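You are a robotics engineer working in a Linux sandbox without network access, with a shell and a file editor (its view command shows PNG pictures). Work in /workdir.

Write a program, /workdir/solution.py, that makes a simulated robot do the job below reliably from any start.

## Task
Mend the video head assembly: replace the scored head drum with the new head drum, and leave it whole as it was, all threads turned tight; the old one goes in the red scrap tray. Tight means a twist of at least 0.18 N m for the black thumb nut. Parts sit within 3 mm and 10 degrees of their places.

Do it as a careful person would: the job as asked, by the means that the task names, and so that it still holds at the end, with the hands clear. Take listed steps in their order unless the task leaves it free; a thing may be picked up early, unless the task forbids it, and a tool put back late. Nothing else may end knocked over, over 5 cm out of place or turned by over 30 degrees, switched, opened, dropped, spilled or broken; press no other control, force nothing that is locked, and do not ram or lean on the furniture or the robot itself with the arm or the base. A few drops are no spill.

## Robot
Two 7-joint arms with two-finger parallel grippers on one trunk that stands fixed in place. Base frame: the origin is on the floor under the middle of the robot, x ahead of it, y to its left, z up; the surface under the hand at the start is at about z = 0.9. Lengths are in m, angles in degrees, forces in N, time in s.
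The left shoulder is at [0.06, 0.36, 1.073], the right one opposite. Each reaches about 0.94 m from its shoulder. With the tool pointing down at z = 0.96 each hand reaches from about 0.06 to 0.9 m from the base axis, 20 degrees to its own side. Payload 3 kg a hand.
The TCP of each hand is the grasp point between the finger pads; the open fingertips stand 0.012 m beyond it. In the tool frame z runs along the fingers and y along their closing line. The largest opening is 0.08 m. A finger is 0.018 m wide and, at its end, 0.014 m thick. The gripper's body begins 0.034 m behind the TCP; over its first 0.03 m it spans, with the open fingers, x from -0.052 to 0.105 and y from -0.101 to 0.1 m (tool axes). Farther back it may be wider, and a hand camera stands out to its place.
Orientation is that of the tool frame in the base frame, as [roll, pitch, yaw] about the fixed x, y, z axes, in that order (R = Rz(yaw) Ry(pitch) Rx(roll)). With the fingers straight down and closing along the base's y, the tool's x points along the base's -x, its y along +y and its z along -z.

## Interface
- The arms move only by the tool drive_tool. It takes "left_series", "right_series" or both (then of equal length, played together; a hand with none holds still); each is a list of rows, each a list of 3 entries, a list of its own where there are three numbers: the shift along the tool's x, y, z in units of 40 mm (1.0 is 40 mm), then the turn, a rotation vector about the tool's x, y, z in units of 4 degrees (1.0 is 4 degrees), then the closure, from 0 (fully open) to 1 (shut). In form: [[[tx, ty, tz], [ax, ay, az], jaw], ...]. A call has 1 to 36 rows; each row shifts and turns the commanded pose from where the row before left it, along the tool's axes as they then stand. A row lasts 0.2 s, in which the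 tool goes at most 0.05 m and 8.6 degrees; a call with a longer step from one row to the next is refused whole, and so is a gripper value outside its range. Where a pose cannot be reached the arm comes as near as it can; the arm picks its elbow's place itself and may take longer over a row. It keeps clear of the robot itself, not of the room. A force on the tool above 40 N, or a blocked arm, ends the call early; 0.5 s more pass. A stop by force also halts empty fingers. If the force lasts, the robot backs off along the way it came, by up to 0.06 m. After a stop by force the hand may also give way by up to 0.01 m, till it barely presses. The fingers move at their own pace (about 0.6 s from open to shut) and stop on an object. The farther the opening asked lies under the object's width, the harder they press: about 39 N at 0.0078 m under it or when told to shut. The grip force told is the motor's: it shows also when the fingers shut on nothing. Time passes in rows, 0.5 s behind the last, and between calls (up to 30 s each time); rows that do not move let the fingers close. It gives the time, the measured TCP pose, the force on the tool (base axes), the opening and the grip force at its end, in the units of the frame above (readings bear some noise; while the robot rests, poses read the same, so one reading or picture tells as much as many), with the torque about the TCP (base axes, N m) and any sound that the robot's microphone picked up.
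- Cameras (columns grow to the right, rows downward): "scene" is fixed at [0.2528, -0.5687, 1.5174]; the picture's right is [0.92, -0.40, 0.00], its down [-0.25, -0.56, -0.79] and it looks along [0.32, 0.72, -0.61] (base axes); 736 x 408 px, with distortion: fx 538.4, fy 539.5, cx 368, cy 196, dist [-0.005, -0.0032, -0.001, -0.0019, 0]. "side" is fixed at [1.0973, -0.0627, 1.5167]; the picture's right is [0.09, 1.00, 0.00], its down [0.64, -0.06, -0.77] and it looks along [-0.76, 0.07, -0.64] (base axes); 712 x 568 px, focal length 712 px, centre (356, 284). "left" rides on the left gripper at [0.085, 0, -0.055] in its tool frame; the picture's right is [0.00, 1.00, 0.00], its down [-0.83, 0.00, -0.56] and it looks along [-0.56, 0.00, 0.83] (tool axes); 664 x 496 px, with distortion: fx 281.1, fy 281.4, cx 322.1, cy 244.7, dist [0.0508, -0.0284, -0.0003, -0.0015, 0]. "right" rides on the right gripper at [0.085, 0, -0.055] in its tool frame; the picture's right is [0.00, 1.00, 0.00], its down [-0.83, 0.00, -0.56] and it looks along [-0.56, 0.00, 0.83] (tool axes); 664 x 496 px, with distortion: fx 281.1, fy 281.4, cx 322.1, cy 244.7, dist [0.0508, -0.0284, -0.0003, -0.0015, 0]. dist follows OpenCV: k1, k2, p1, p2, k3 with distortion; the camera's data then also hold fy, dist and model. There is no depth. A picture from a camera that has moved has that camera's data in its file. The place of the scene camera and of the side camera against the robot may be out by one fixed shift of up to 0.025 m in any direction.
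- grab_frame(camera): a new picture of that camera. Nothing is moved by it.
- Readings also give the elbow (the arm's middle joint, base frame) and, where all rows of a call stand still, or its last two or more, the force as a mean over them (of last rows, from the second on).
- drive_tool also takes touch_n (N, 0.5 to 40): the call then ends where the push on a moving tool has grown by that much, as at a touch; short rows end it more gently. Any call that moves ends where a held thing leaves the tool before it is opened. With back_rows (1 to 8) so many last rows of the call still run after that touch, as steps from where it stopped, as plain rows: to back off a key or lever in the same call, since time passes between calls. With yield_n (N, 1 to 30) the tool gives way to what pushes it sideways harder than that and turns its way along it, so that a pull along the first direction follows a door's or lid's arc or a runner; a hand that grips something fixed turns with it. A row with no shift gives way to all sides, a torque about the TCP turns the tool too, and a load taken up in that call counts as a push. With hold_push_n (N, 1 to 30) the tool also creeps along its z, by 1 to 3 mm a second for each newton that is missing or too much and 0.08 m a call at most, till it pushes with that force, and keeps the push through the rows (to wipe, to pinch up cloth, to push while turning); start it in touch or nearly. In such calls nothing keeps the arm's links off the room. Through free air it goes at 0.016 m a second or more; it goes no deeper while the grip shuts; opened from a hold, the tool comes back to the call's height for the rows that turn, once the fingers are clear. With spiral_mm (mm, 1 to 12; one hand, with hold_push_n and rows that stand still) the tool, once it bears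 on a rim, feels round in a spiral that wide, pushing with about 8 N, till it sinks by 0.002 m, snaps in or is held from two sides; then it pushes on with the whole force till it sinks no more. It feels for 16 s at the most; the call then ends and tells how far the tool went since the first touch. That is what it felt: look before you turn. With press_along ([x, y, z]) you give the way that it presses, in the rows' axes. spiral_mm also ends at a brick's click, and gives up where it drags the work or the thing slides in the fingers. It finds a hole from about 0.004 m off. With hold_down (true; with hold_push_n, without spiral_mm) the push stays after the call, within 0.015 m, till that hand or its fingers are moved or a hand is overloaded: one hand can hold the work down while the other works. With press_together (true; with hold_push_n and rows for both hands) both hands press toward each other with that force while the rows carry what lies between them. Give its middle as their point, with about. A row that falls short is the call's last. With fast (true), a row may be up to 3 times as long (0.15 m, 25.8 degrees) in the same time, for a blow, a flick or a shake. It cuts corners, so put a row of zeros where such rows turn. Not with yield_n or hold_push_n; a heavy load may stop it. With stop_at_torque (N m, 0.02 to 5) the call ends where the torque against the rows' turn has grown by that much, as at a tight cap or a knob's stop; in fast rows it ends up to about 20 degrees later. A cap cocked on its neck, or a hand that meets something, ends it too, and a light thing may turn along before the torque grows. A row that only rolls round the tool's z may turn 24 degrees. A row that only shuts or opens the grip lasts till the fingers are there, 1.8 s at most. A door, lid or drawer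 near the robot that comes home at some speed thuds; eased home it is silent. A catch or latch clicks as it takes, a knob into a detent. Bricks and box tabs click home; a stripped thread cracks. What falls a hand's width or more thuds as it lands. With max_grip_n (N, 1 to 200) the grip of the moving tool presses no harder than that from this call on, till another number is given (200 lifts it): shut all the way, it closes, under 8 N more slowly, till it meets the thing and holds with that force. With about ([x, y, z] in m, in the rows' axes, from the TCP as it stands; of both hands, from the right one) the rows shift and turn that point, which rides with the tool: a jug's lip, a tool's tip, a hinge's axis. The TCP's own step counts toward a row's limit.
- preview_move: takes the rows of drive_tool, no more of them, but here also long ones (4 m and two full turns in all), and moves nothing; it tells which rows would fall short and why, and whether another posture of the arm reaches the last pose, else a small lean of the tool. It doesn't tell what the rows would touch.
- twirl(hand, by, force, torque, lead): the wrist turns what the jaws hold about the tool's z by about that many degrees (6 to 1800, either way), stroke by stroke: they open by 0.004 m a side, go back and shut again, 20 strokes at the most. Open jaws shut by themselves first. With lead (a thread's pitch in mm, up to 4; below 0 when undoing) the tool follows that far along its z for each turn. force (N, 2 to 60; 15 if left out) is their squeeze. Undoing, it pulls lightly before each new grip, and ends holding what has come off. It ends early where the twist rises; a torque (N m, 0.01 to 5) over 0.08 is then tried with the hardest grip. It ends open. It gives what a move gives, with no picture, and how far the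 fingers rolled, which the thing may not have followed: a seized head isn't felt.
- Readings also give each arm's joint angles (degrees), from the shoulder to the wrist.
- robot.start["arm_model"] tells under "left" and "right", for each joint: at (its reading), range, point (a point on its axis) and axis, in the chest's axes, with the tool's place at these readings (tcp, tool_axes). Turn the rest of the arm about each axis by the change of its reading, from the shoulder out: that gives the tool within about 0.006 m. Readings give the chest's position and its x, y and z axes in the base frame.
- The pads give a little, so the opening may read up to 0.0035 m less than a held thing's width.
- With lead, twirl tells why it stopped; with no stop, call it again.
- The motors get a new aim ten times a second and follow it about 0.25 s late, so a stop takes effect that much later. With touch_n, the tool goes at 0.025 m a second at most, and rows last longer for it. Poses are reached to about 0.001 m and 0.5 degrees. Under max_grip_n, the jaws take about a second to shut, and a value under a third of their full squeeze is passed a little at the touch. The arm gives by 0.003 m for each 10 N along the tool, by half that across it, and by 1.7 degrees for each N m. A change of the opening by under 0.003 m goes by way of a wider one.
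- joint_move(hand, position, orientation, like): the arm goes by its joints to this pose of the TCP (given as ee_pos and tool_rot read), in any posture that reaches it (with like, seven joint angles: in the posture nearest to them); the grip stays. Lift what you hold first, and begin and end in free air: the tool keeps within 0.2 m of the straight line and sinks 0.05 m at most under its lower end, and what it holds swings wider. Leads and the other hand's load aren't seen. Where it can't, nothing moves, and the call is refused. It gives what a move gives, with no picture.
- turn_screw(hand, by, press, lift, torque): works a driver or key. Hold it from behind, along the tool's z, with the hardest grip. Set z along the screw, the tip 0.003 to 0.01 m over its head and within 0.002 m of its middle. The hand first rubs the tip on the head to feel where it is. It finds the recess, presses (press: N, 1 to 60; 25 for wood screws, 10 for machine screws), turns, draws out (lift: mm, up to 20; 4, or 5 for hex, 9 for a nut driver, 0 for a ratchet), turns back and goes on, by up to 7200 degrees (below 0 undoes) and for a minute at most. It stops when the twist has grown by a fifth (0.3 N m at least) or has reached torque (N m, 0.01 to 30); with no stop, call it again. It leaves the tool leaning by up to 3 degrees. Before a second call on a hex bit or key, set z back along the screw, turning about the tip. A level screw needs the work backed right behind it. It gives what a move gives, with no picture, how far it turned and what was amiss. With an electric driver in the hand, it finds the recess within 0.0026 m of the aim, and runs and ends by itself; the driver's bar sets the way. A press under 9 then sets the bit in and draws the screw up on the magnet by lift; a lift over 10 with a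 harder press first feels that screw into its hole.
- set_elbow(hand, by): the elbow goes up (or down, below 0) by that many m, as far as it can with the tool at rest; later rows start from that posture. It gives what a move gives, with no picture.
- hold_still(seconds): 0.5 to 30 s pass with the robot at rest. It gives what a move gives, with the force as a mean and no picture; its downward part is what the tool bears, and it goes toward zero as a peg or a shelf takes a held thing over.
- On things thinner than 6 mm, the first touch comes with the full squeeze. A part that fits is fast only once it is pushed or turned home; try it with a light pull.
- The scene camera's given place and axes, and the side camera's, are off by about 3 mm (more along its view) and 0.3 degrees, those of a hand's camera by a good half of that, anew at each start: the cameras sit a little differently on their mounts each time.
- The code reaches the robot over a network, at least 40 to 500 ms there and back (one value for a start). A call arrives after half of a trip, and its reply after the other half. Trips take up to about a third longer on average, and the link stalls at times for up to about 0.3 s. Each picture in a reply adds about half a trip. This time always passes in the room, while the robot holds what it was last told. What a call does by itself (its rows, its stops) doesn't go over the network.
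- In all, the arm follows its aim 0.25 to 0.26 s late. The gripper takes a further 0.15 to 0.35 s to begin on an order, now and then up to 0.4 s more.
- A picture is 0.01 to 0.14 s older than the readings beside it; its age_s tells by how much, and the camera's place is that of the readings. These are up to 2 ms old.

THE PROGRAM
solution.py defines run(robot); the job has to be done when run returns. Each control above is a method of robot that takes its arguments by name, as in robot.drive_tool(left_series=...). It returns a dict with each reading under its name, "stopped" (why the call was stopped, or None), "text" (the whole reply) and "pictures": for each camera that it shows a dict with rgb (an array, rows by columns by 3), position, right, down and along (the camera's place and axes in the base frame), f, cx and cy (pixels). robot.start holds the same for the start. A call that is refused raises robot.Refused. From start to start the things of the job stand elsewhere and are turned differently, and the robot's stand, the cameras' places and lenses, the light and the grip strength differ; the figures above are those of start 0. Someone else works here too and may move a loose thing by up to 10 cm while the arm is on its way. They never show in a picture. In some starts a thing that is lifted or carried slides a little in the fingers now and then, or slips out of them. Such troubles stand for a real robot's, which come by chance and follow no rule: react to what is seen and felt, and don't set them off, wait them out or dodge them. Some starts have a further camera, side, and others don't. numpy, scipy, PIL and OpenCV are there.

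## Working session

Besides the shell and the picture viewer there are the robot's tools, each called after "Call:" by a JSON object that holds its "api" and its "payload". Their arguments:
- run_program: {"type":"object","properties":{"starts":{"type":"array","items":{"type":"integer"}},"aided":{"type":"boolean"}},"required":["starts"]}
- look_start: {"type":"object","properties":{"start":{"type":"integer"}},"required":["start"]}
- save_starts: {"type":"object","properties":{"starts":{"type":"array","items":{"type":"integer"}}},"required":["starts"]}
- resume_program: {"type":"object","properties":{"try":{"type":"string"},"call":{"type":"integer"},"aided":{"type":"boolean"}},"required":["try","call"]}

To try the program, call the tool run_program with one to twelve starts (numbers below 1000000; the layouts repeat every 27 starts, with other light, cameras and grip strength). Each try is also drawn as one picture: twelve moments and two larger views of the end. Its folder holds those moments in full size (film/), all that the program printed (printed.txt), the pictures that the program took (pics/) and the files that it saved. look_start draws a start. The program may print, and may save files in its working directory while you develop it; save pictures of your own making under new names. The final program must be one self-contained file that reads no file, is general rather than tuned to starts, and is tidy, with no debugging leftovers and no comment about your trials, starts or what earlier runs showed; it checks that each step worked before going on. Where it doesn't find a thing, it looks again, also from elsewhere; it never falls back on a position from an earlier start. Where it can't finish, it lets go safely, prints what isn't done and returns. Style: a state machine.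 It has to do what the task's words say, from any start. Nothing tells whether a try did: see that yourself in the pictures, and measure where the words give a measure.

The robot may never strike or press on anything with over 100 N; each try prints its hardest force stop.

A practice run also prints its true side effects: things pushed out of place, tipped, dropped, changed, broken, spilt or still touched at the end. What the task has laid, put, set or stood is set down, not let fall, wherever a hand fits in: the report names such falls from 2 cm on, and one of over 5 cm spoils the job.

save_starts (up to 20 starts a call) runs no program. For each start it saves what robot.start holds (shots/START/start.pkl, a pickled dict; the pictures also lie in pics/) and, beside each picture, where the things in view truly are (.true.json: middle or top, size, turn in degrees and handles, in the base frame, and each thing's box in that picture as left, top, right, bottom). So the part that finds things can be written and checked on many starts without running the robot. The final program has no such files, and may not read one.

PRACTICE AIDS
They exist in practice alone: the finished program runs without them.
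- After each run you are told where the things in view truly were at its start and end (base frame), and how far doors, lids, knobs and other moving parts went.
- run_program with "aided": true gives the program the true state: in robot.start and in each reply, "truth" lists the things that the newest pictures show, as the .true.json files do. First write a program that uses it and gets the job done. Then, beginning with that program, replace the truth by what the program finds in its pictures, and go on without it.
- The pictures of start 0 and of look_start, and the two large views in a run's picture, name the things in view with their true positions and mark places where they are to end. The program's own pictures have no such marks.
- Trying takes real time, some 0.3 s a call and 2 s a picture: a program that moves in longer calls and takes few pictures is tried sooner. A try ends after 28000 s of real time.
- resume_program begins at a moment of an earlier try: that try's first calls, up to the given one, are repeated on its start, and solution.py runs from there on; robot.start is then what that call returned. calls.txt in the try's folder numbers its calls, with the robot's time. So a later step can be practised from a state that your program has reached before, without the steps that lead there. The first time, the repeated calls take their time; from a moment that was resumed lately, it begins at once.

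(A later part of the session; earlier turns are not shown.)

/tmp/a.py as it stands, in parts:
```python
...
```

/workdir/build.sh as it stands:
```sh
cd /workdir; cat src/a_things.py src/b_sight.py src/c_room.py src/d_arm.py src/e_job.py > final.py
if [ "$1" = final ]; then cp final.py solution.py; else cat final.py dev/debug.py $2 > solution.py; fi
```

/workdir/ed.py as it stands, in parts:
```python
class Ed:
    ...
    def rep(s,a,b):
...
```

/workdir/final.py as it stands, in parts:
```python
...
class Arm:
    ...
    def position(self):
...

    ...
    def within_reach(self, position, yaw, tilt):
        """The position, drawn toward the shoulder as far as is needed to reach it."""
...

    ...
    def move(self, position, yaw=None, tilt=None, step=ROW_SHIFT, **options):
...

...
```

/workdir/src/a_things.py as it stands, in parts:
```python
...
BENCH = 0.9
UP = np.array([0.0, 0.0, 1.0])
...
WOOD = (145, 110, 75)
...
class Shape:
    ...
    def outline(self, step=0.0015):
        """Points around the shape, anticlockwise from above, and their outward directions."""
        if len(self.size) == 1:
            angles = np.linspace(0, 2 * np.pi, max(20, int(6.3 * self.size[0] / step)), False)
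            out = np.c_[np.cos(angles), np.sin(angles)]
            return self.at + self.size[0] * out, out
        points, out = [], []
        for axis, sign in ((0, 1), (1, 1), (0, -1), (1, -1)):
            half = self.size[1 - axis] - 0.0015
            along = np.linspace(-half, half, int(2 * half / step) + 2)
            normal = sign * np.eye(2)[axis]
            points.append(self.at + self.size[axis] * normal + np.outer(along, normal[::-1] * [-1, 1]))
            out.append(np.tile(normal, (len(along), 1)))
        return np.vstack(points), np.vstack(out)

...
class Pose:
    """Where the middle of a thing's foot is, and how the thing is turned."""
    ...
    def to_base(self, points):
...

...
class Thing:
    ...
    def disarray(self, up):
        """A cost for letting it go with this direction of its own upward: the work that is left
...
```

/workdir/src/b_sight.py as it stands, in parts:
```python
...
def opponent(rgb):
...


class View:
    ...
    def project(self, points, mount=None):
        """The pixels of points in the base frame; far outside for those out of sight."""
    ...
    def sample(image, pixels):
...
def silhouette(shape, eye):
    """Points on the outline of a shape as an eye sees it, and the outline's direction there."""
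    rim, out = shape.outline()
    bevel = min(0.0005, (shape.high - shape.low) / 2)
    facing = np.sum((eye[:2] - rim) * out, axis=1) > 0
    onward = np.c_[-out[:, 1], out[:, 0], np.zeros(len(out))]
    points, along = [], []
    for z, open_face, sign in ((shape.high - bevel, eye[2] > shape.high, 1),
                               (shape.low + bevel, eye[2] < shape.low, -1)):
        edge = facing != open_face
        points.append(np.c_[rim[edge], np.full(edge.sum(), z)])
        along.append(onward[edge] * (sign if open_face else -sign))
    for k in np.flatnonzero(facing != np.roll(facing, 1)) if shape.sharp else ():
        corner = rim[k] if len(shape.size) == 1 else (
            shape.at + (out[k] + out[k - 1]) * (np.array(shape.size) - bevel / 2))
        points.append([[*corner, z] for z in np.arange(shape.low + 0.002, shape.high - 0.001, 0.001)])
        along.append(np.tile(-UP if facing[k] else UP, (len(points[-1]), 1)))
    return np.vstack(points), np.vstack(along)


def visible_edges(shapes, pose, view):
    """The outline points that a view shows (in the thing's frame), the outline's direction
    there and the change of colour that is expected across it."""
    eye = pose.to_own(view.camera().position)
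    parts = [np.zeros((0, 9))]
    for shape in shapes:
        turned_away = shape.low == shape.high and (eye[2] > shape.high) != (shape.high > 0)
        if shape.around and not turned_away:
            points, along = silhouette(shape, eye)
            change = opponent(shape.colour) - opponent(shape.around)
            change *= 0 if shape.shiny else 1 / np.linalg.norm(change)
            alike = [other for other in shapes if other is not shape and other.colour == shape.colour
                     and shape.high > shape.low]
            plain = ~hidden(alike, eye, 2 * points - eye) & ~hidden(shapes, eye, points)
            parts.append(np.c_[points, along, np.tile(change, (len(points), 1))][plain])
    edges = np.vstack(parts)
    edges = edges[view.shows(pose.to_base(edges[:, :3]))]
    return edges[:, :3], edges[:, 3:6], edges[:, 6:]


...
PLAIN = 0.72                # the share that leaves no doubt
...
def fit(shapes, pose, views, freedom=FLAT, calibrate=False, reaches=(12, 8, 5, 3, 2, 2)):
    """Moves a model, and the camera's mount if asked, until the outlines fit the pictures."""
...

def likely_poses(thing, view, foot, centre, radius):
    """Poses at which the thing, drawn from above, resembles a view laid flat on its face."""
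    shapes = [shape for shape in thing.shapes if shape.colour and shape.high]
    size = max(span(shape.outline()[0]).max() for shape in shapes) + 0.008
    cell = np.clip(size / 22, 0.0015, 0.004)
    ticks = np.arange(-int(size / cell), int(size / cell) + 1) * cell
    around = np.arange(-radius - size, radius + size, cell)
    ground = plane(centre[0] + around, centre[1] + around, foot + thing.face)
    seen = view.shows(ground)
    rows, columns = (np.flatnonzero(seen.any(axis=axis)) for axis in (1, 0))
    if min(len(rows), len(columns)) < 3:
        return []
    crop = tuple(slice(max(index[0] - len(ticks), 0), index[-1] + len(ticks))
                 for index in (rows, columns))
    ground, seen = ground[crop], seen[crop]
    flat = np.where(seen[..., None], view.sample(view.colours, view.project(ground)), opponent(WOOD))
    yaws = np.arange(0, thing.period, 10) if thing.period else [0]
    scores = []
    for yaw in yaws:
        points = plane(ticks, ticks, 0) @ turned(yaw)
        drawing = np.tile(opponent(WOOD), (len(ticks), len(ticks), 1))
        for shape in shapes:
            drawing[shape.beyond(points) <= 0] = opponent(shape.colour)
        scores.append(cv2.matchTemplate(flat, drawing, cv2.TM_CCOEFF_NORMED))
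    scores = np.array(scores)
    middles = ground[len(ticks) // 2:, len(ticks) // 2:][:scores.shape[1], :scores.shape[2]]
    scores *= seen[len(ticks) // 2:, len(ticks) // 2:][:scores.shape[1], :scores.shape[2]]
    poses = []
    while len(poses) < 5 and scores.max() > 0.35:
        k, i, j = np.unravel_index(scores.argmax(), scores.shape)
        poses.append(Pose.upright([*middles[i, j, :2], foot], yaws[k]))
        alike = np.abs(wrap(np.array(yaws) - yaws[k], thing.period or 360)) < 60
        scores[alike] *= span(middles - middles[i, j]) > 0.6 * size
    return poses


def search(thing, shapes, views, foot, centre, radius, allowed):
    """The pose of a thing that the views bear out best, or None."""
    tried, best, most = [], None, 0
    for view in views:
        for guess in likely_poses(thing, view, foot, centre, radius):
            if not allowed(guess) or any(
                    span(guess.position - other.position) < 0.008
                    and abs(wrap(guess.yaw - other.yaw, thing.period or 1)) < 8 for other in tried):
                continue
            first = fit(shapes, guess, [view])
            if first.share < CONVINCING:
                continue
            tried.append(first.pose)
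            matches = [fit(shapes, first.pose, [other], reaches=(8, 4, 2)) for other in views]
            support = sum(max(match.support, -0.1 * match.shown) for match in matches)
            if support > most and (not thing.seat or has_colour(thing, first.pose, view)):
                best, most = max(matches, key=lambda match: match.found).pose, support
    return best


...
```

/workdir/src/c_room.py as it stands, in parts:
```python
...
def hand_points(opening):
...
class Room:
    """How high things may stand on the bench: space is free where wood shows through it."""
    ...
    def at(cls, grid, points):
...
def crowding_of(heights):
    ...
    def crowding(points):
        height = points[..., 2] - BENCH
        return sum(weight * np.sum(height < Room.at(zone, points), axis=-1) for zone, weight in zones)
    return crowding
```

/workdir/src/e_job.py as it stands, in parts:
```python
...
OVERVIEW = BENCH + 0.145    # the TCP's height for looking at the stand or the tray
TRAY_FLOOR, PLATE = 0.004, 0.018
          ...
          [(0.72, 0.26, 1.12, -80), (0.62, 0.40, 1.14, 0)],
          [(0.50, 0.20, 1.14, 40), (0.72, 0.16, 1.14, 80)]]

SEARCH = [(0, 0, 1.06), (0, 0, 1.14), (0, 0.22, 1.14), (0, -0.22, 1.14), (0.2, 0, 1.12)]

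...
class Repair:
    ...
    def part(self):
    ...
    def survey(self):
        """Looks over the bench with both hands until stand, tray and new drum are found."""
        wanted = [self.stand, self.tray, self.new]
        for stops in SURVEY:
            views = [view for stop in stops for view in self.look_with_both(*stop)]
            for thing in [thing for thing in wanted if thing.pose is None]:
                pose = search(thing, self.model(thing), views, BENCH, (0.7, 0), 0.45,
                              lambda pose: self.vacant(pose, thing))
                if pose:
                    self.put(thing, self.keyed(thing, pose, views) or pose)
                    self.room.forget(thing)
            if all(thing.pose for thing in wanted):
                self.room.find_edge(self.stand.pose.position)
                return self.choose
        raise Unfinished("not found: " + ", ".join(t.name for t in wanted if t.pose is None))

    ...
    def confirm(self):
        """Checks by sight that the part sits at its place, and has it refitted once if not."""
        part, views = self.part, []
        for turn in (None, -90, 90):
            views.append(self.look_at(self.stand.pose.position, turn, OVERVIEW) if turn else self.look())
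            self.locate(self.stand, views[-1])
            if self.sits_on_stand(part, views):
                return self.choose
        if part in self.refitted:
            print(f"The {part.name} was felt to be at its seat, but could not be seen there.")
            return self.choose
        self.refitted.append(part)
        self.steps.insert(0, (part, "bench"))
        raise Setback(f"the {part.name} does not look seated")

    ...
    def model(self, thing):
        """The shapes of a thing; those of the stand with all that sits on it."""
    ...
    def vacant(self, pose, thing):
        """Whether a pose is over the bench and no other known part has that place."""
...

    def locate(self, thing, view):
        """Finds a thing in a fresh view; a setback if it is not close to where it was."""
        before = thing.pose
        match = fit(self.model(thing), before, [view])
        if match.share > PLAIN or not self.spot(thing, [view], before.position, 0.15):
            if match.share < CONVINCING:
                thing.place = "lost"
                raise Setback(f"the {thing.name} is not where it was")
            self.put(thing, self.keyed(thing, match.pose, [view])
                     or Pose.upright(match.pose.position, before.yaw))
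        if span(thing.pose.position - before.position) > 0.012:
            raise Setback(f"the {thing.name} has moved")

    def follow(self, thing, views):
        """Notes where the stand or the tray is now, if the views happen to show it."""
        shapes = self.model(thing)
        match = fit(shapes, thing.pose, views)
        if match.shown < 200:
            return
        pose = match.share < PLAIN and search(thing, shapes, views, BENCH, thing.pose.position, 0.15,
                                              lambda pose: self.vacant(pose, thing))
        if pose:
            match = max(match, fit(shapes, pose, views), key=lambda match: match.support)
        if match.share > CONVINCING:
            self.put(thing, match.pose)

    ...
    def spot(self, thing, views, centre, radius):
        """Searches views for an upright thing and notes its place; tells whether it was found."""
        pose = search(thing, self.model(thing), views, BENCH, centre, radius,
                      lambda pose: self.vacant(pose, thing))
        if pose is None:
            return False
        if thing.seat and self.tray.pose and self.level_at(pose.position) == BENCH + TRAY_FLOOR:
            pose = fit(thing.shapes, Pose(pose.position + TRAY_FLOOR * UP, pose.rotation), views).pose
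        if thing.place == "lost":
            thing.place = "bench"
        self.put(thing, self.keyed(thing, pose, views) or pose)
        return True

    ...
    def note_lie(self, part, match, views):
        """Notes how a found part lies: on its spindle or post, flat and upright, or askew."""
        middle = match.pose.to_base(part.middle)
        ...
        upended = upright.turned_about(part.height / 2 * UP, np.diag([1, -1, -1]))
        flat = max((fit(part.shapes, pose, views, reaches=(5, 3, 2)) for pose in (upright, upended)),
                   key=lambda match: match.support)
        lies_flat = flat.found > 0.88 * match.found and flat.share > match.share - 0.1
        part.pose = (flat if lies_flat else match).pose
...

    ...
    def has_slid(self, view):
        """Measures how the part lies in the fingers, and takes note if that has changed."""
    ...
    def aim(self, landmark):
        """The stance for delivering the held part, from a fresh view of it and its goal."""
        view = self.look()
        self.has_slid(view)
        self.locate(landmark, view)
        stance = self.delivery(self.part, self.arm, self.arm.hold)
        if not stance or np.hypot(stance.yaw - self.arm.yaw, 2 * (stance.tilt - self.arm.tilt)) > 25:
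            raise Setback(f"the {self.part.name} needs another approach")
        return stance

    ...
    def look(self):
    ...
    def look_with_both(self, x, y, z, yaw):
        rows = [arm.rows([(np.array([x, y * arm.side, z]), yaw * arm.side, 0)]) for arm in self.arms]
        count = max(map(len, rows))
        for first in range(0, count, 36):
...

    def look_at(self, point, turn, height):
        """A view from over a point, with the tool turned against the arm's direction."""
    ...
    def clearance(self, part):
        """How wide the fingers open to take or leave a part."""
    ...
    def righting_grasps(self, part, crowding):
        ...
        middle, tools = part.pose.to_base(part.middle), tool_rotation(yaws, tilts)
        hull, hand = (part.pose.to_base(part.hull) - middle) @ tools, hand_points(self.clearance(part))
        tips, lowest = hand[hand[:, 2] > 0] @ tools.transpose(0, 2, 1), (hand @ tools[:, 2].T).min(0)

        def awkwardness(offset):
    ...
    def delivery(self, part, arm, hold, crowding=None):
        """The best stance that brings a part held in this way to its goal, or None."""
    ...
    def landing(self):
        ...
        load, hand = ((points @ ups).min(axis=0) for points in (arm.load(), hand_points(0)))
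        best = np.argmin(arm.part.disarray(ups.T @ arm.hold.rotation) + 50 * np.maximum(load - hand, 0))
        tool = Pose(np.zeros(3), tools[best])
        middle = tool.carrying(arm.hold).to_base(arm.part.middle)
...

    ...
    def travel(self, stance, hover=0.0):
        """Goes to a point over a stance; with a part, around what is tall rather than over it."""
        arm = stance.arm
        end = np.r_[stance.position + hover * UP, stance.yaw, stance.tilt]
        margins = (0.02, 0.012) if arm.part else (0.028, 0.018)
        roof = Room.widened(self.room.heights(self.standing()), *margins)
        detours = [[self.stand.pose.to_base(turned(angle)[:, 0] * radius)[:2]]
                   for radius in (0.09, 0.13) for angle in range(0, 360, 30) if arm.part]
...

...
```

```bash
cd /workdir; cp -r src src_v3; cat > /tmp/e.py <<'E'
from ed import Ed
with Ed('src/a_things.py') as e:
    e.rep('''            points.append(self.at + self.size[axis] * normal + np.outer(along, normal[::-1] * [-1, 1]))
''','''            onward = normal[::-1] * [-1, 1]
            points.append(self.at + self.size[axis] * normal + np.outer(along, onward))
''')
with Ed('src/b_sight.py') as e:
    e.rep('''        points.append([[*corner, z] for z in np.arange(shape.low + 0.002, shape.high - 0.001, 0.001)])
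''','''        heights = np.arange(shape.low + 0.002, shape.high - 0.001, 0.001)
        points.append([[*corner, z] for z in heights])
''')
    e.rep('''            alike = [other for other in shapes if other is not shape and other.colour == shape.colour
                     and shape.high > shape.low]
''','''            alike = [other for other in shapes if other is not shape
                     and other.colour == shape.colour and shape.high > shape.low]
''')
    e.rep('''    flat = np.where(seen[..., None], view.sample(view.colours, view.project(ground)), opponent(WOOD))
''','''    flat = view.sample(view.colours, view.project(ground))
    flat[~seen] = opponent(WOOD)
''')
with Ed('src/c_room.py') as e:
    e.rep('''        return sum(weight * np.sum(height < Room.at(zone, points), axis=-1) for zone, weight in zones)
''','''        return sum(weight * np.sum(height < Room.at(zone, points), axis=-1)
                   for zone, weight in zones)
''')
with Ed('src/e_job.py') as e:
    e.rep('''        part, views = self.part, []
        for turn in (None, -90, 90):
            views.append(self.look_at(self.stand.pose.position, turn, OVERVIEW) if turn else self.look())
            self.locate(self.stand, views[-1])
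''','''        part, stand, views = self.part, self.stand, []
        for turn in (None, -90, 90):
            views.append(self.look_at(stand.pose.position, turn, OVERVIEW) if turn else self.look())
            self.locate(stand, views[-1])
''')
    e.rep('''        pose = match.share < PLAIN and search(thing, shapes, views, BENCH, thing.pose.position, 0.15,
                                              lambda pose: self.vacant(pose, thing))
''','''        pose = match.share < PLAIN and self.seek(thing, views, thing.pose.position, 0.15)
''')
    e.rep('''                pose = search(thing, self.model(thing), views, BENCH, (0.7, 0), 0.45,
                              lambda pose: self.vacant(pose, thing))
''','''                pose = self.seek(thing, views, (0.7, 0), 0.45)
''')
    e.rep('''        pose = search(thing, self.model(thing), views, BENCH, centre, radius,
                      lambda pose: self.vacant(pose, thing))
''','''        pose = self.seek(thing, views, centre, radius)
''')
    e.rep('''    def locate(self, thing, view):
''','''    def seek(self, thing, views, centre, radius):
        """The pose of an upright thing on the bench near a point, or None."""
        return search(thing, self.model(thing), views, centre, radius,
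                      lambda pose: self.vacant(pose, thing))

    def locate(self, thing, view):
''')
    e.rep('''            pose = fit(thing.shapes, Pose(pose.position + TRAY_FLOOR * UP, pose.rotation), views).pose
''','''            raised = Pose(pose.position + TRAY_FLOOR * UP, pose.rotation)
            pose = fit(thing.shapes, raised, views).pose
''')
    e.rep('''        flat = max((fit(part.shapes, pose, views, reaches=(5, 3, 2)) for pose in (upright, upended)),
                   key=lambda match: match.support)
''','''        flat = max((fit(part.shapes, pose, views, reaches=(5, 3, 2))
                    for pose in (upright, upended)), key=lambda match: match.support)
''')
    e.rep('''        view = self.look()
        self.has_slid(view)
        self.locate(landmark, view)
        stance = self.delivery(self.part, self.arm, self.arm.hold)
        if not stance or np.hypot(stance.yaw - self.arm.yaw, 2 * (stance.tilt - self.arm.tilt)) > 25:
''','''        arm, view = self.arm, self.look()
        self.has_slid(view)
        self.locate(landmark, view)
        stance = self.delivery(self.part, arm, arm.hold)
        if not stance or np.hypot(stance.yaw - arm.yaw, 2 * (stance.tilt - arm.tilt)) > 25:
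''')
    e.rep('''        rows = [arm.rows([(np.array([x, y * arm.side, z]), yaw * arm.side, 0)]) for arm in self.arms]
''','''        """Views from a pose of the left tool and its mirror image for the right one."""
        rows = [arm.rows([([x, y * arm.side, z], yaw * arm.side, 0)]) for arm in self.arms]
''')
    e.rep('''        hull, hand = (part.pose.to_base(part.hull) - middle) @ tools, hand_points(self.clearance(part))
        tips, lowest = hand[hand[:, 2] > 0] @ tools.transpose(0, 2, 1), (hand @ tools[:, 2].T).min(0)
''','''        hull = (part.pose.to_base(part.hull) - middle) @ tools
        hand = hand_points(self.clearance(part))
        tips = hand[hand[:, 2] > 0] @ tools.transpose(0, 2, 1)
        lowest = (hand @ tools[:, 2].T).min(axis=0)
''')
    e.rep('''        best = np.argmin(arm.part.disarray(ups.T @ arm.hold.rotation) + 50 * np.maximum(load - hand, 0))
''','''        fall = np.maximum(load - hand, 0)
        best = np.argmin(arm.part.disarray(ups.T @ arm.hold.rotation) + 50 * fall)
''')
    e.rep('''        arm = stance.arm
        above = np.r_[stance.position[:2], min(arm.position[2], stance.position[2] + 0.035)]
        arm.move(arm.within_reach(above, stance.yaw, stance.tilt), stance.yaw, stance.tilt, step=0.015)
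        if arm.move(stance.position, stance.yaw, stance.tilt, step=0.005, touch_n=5):
''','''        arm, yaw, tilt = stance.arm, stance.yaw, stance.tilt
        above = np.r_[stance.position[:2], min(arm.position[2], stance.position[2] + 0.035)]
        arm.move(arm.within_reach(above, yaw, tilt), yaw, tilt, step=0.015)
        if arm.move(stance.position, yaw, tilt, step=0.005, touch_n=5):
''')
    e.rep('''          [(0.50, 0.20, 1.14, 40), (0.72, 0.16, 1.14, 80)]]

''','''          [(0.50, 0.20, 1.14, 40), (0.72, 0.16, 1.14, 80)]]
''')
with Ed('src/b_sight.py') as e:
    e.rep('def likely_poses(thing, view, foot, centre, radius):','def likely_poses(thing, view, centre, radius):')
    e.rep('centre[1] + around, foot + thing.face)','centre[1] + around, BENCH + thing.face)')
    e.rep('[*middles[i, j, :2], foot]','[*middles[i, j, :2], BENCH]')
    e.rep('def search(thing, shapes, views, foot, centre, radius, allowed):','def search(thing, shapes, views, centre, radius, allowed):')
    e.rep('likely_poses(thing, view, foot, centre, radius):\n            if','likely_poses(thing, view, centre, radius):\n            if')
E
PYTHONPATH=. python3 /tmp/e.py; sh build.sh debug dev/x_drop2.py; for f in src/*.py; do awk -v f=$f 'length>100{print f":"NR": "$0}' $f; done; grep -n "foot" src/b_sight.py;  python3 /tmp/a.py > /tmp/o2.txt; diff <(sed 's/ [0-9.]*s//g' /tmp/o.txt) <(sed 's/ [0-9.]*s//g' /tmp/o2.txt) && echo same
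```

```text
same
```

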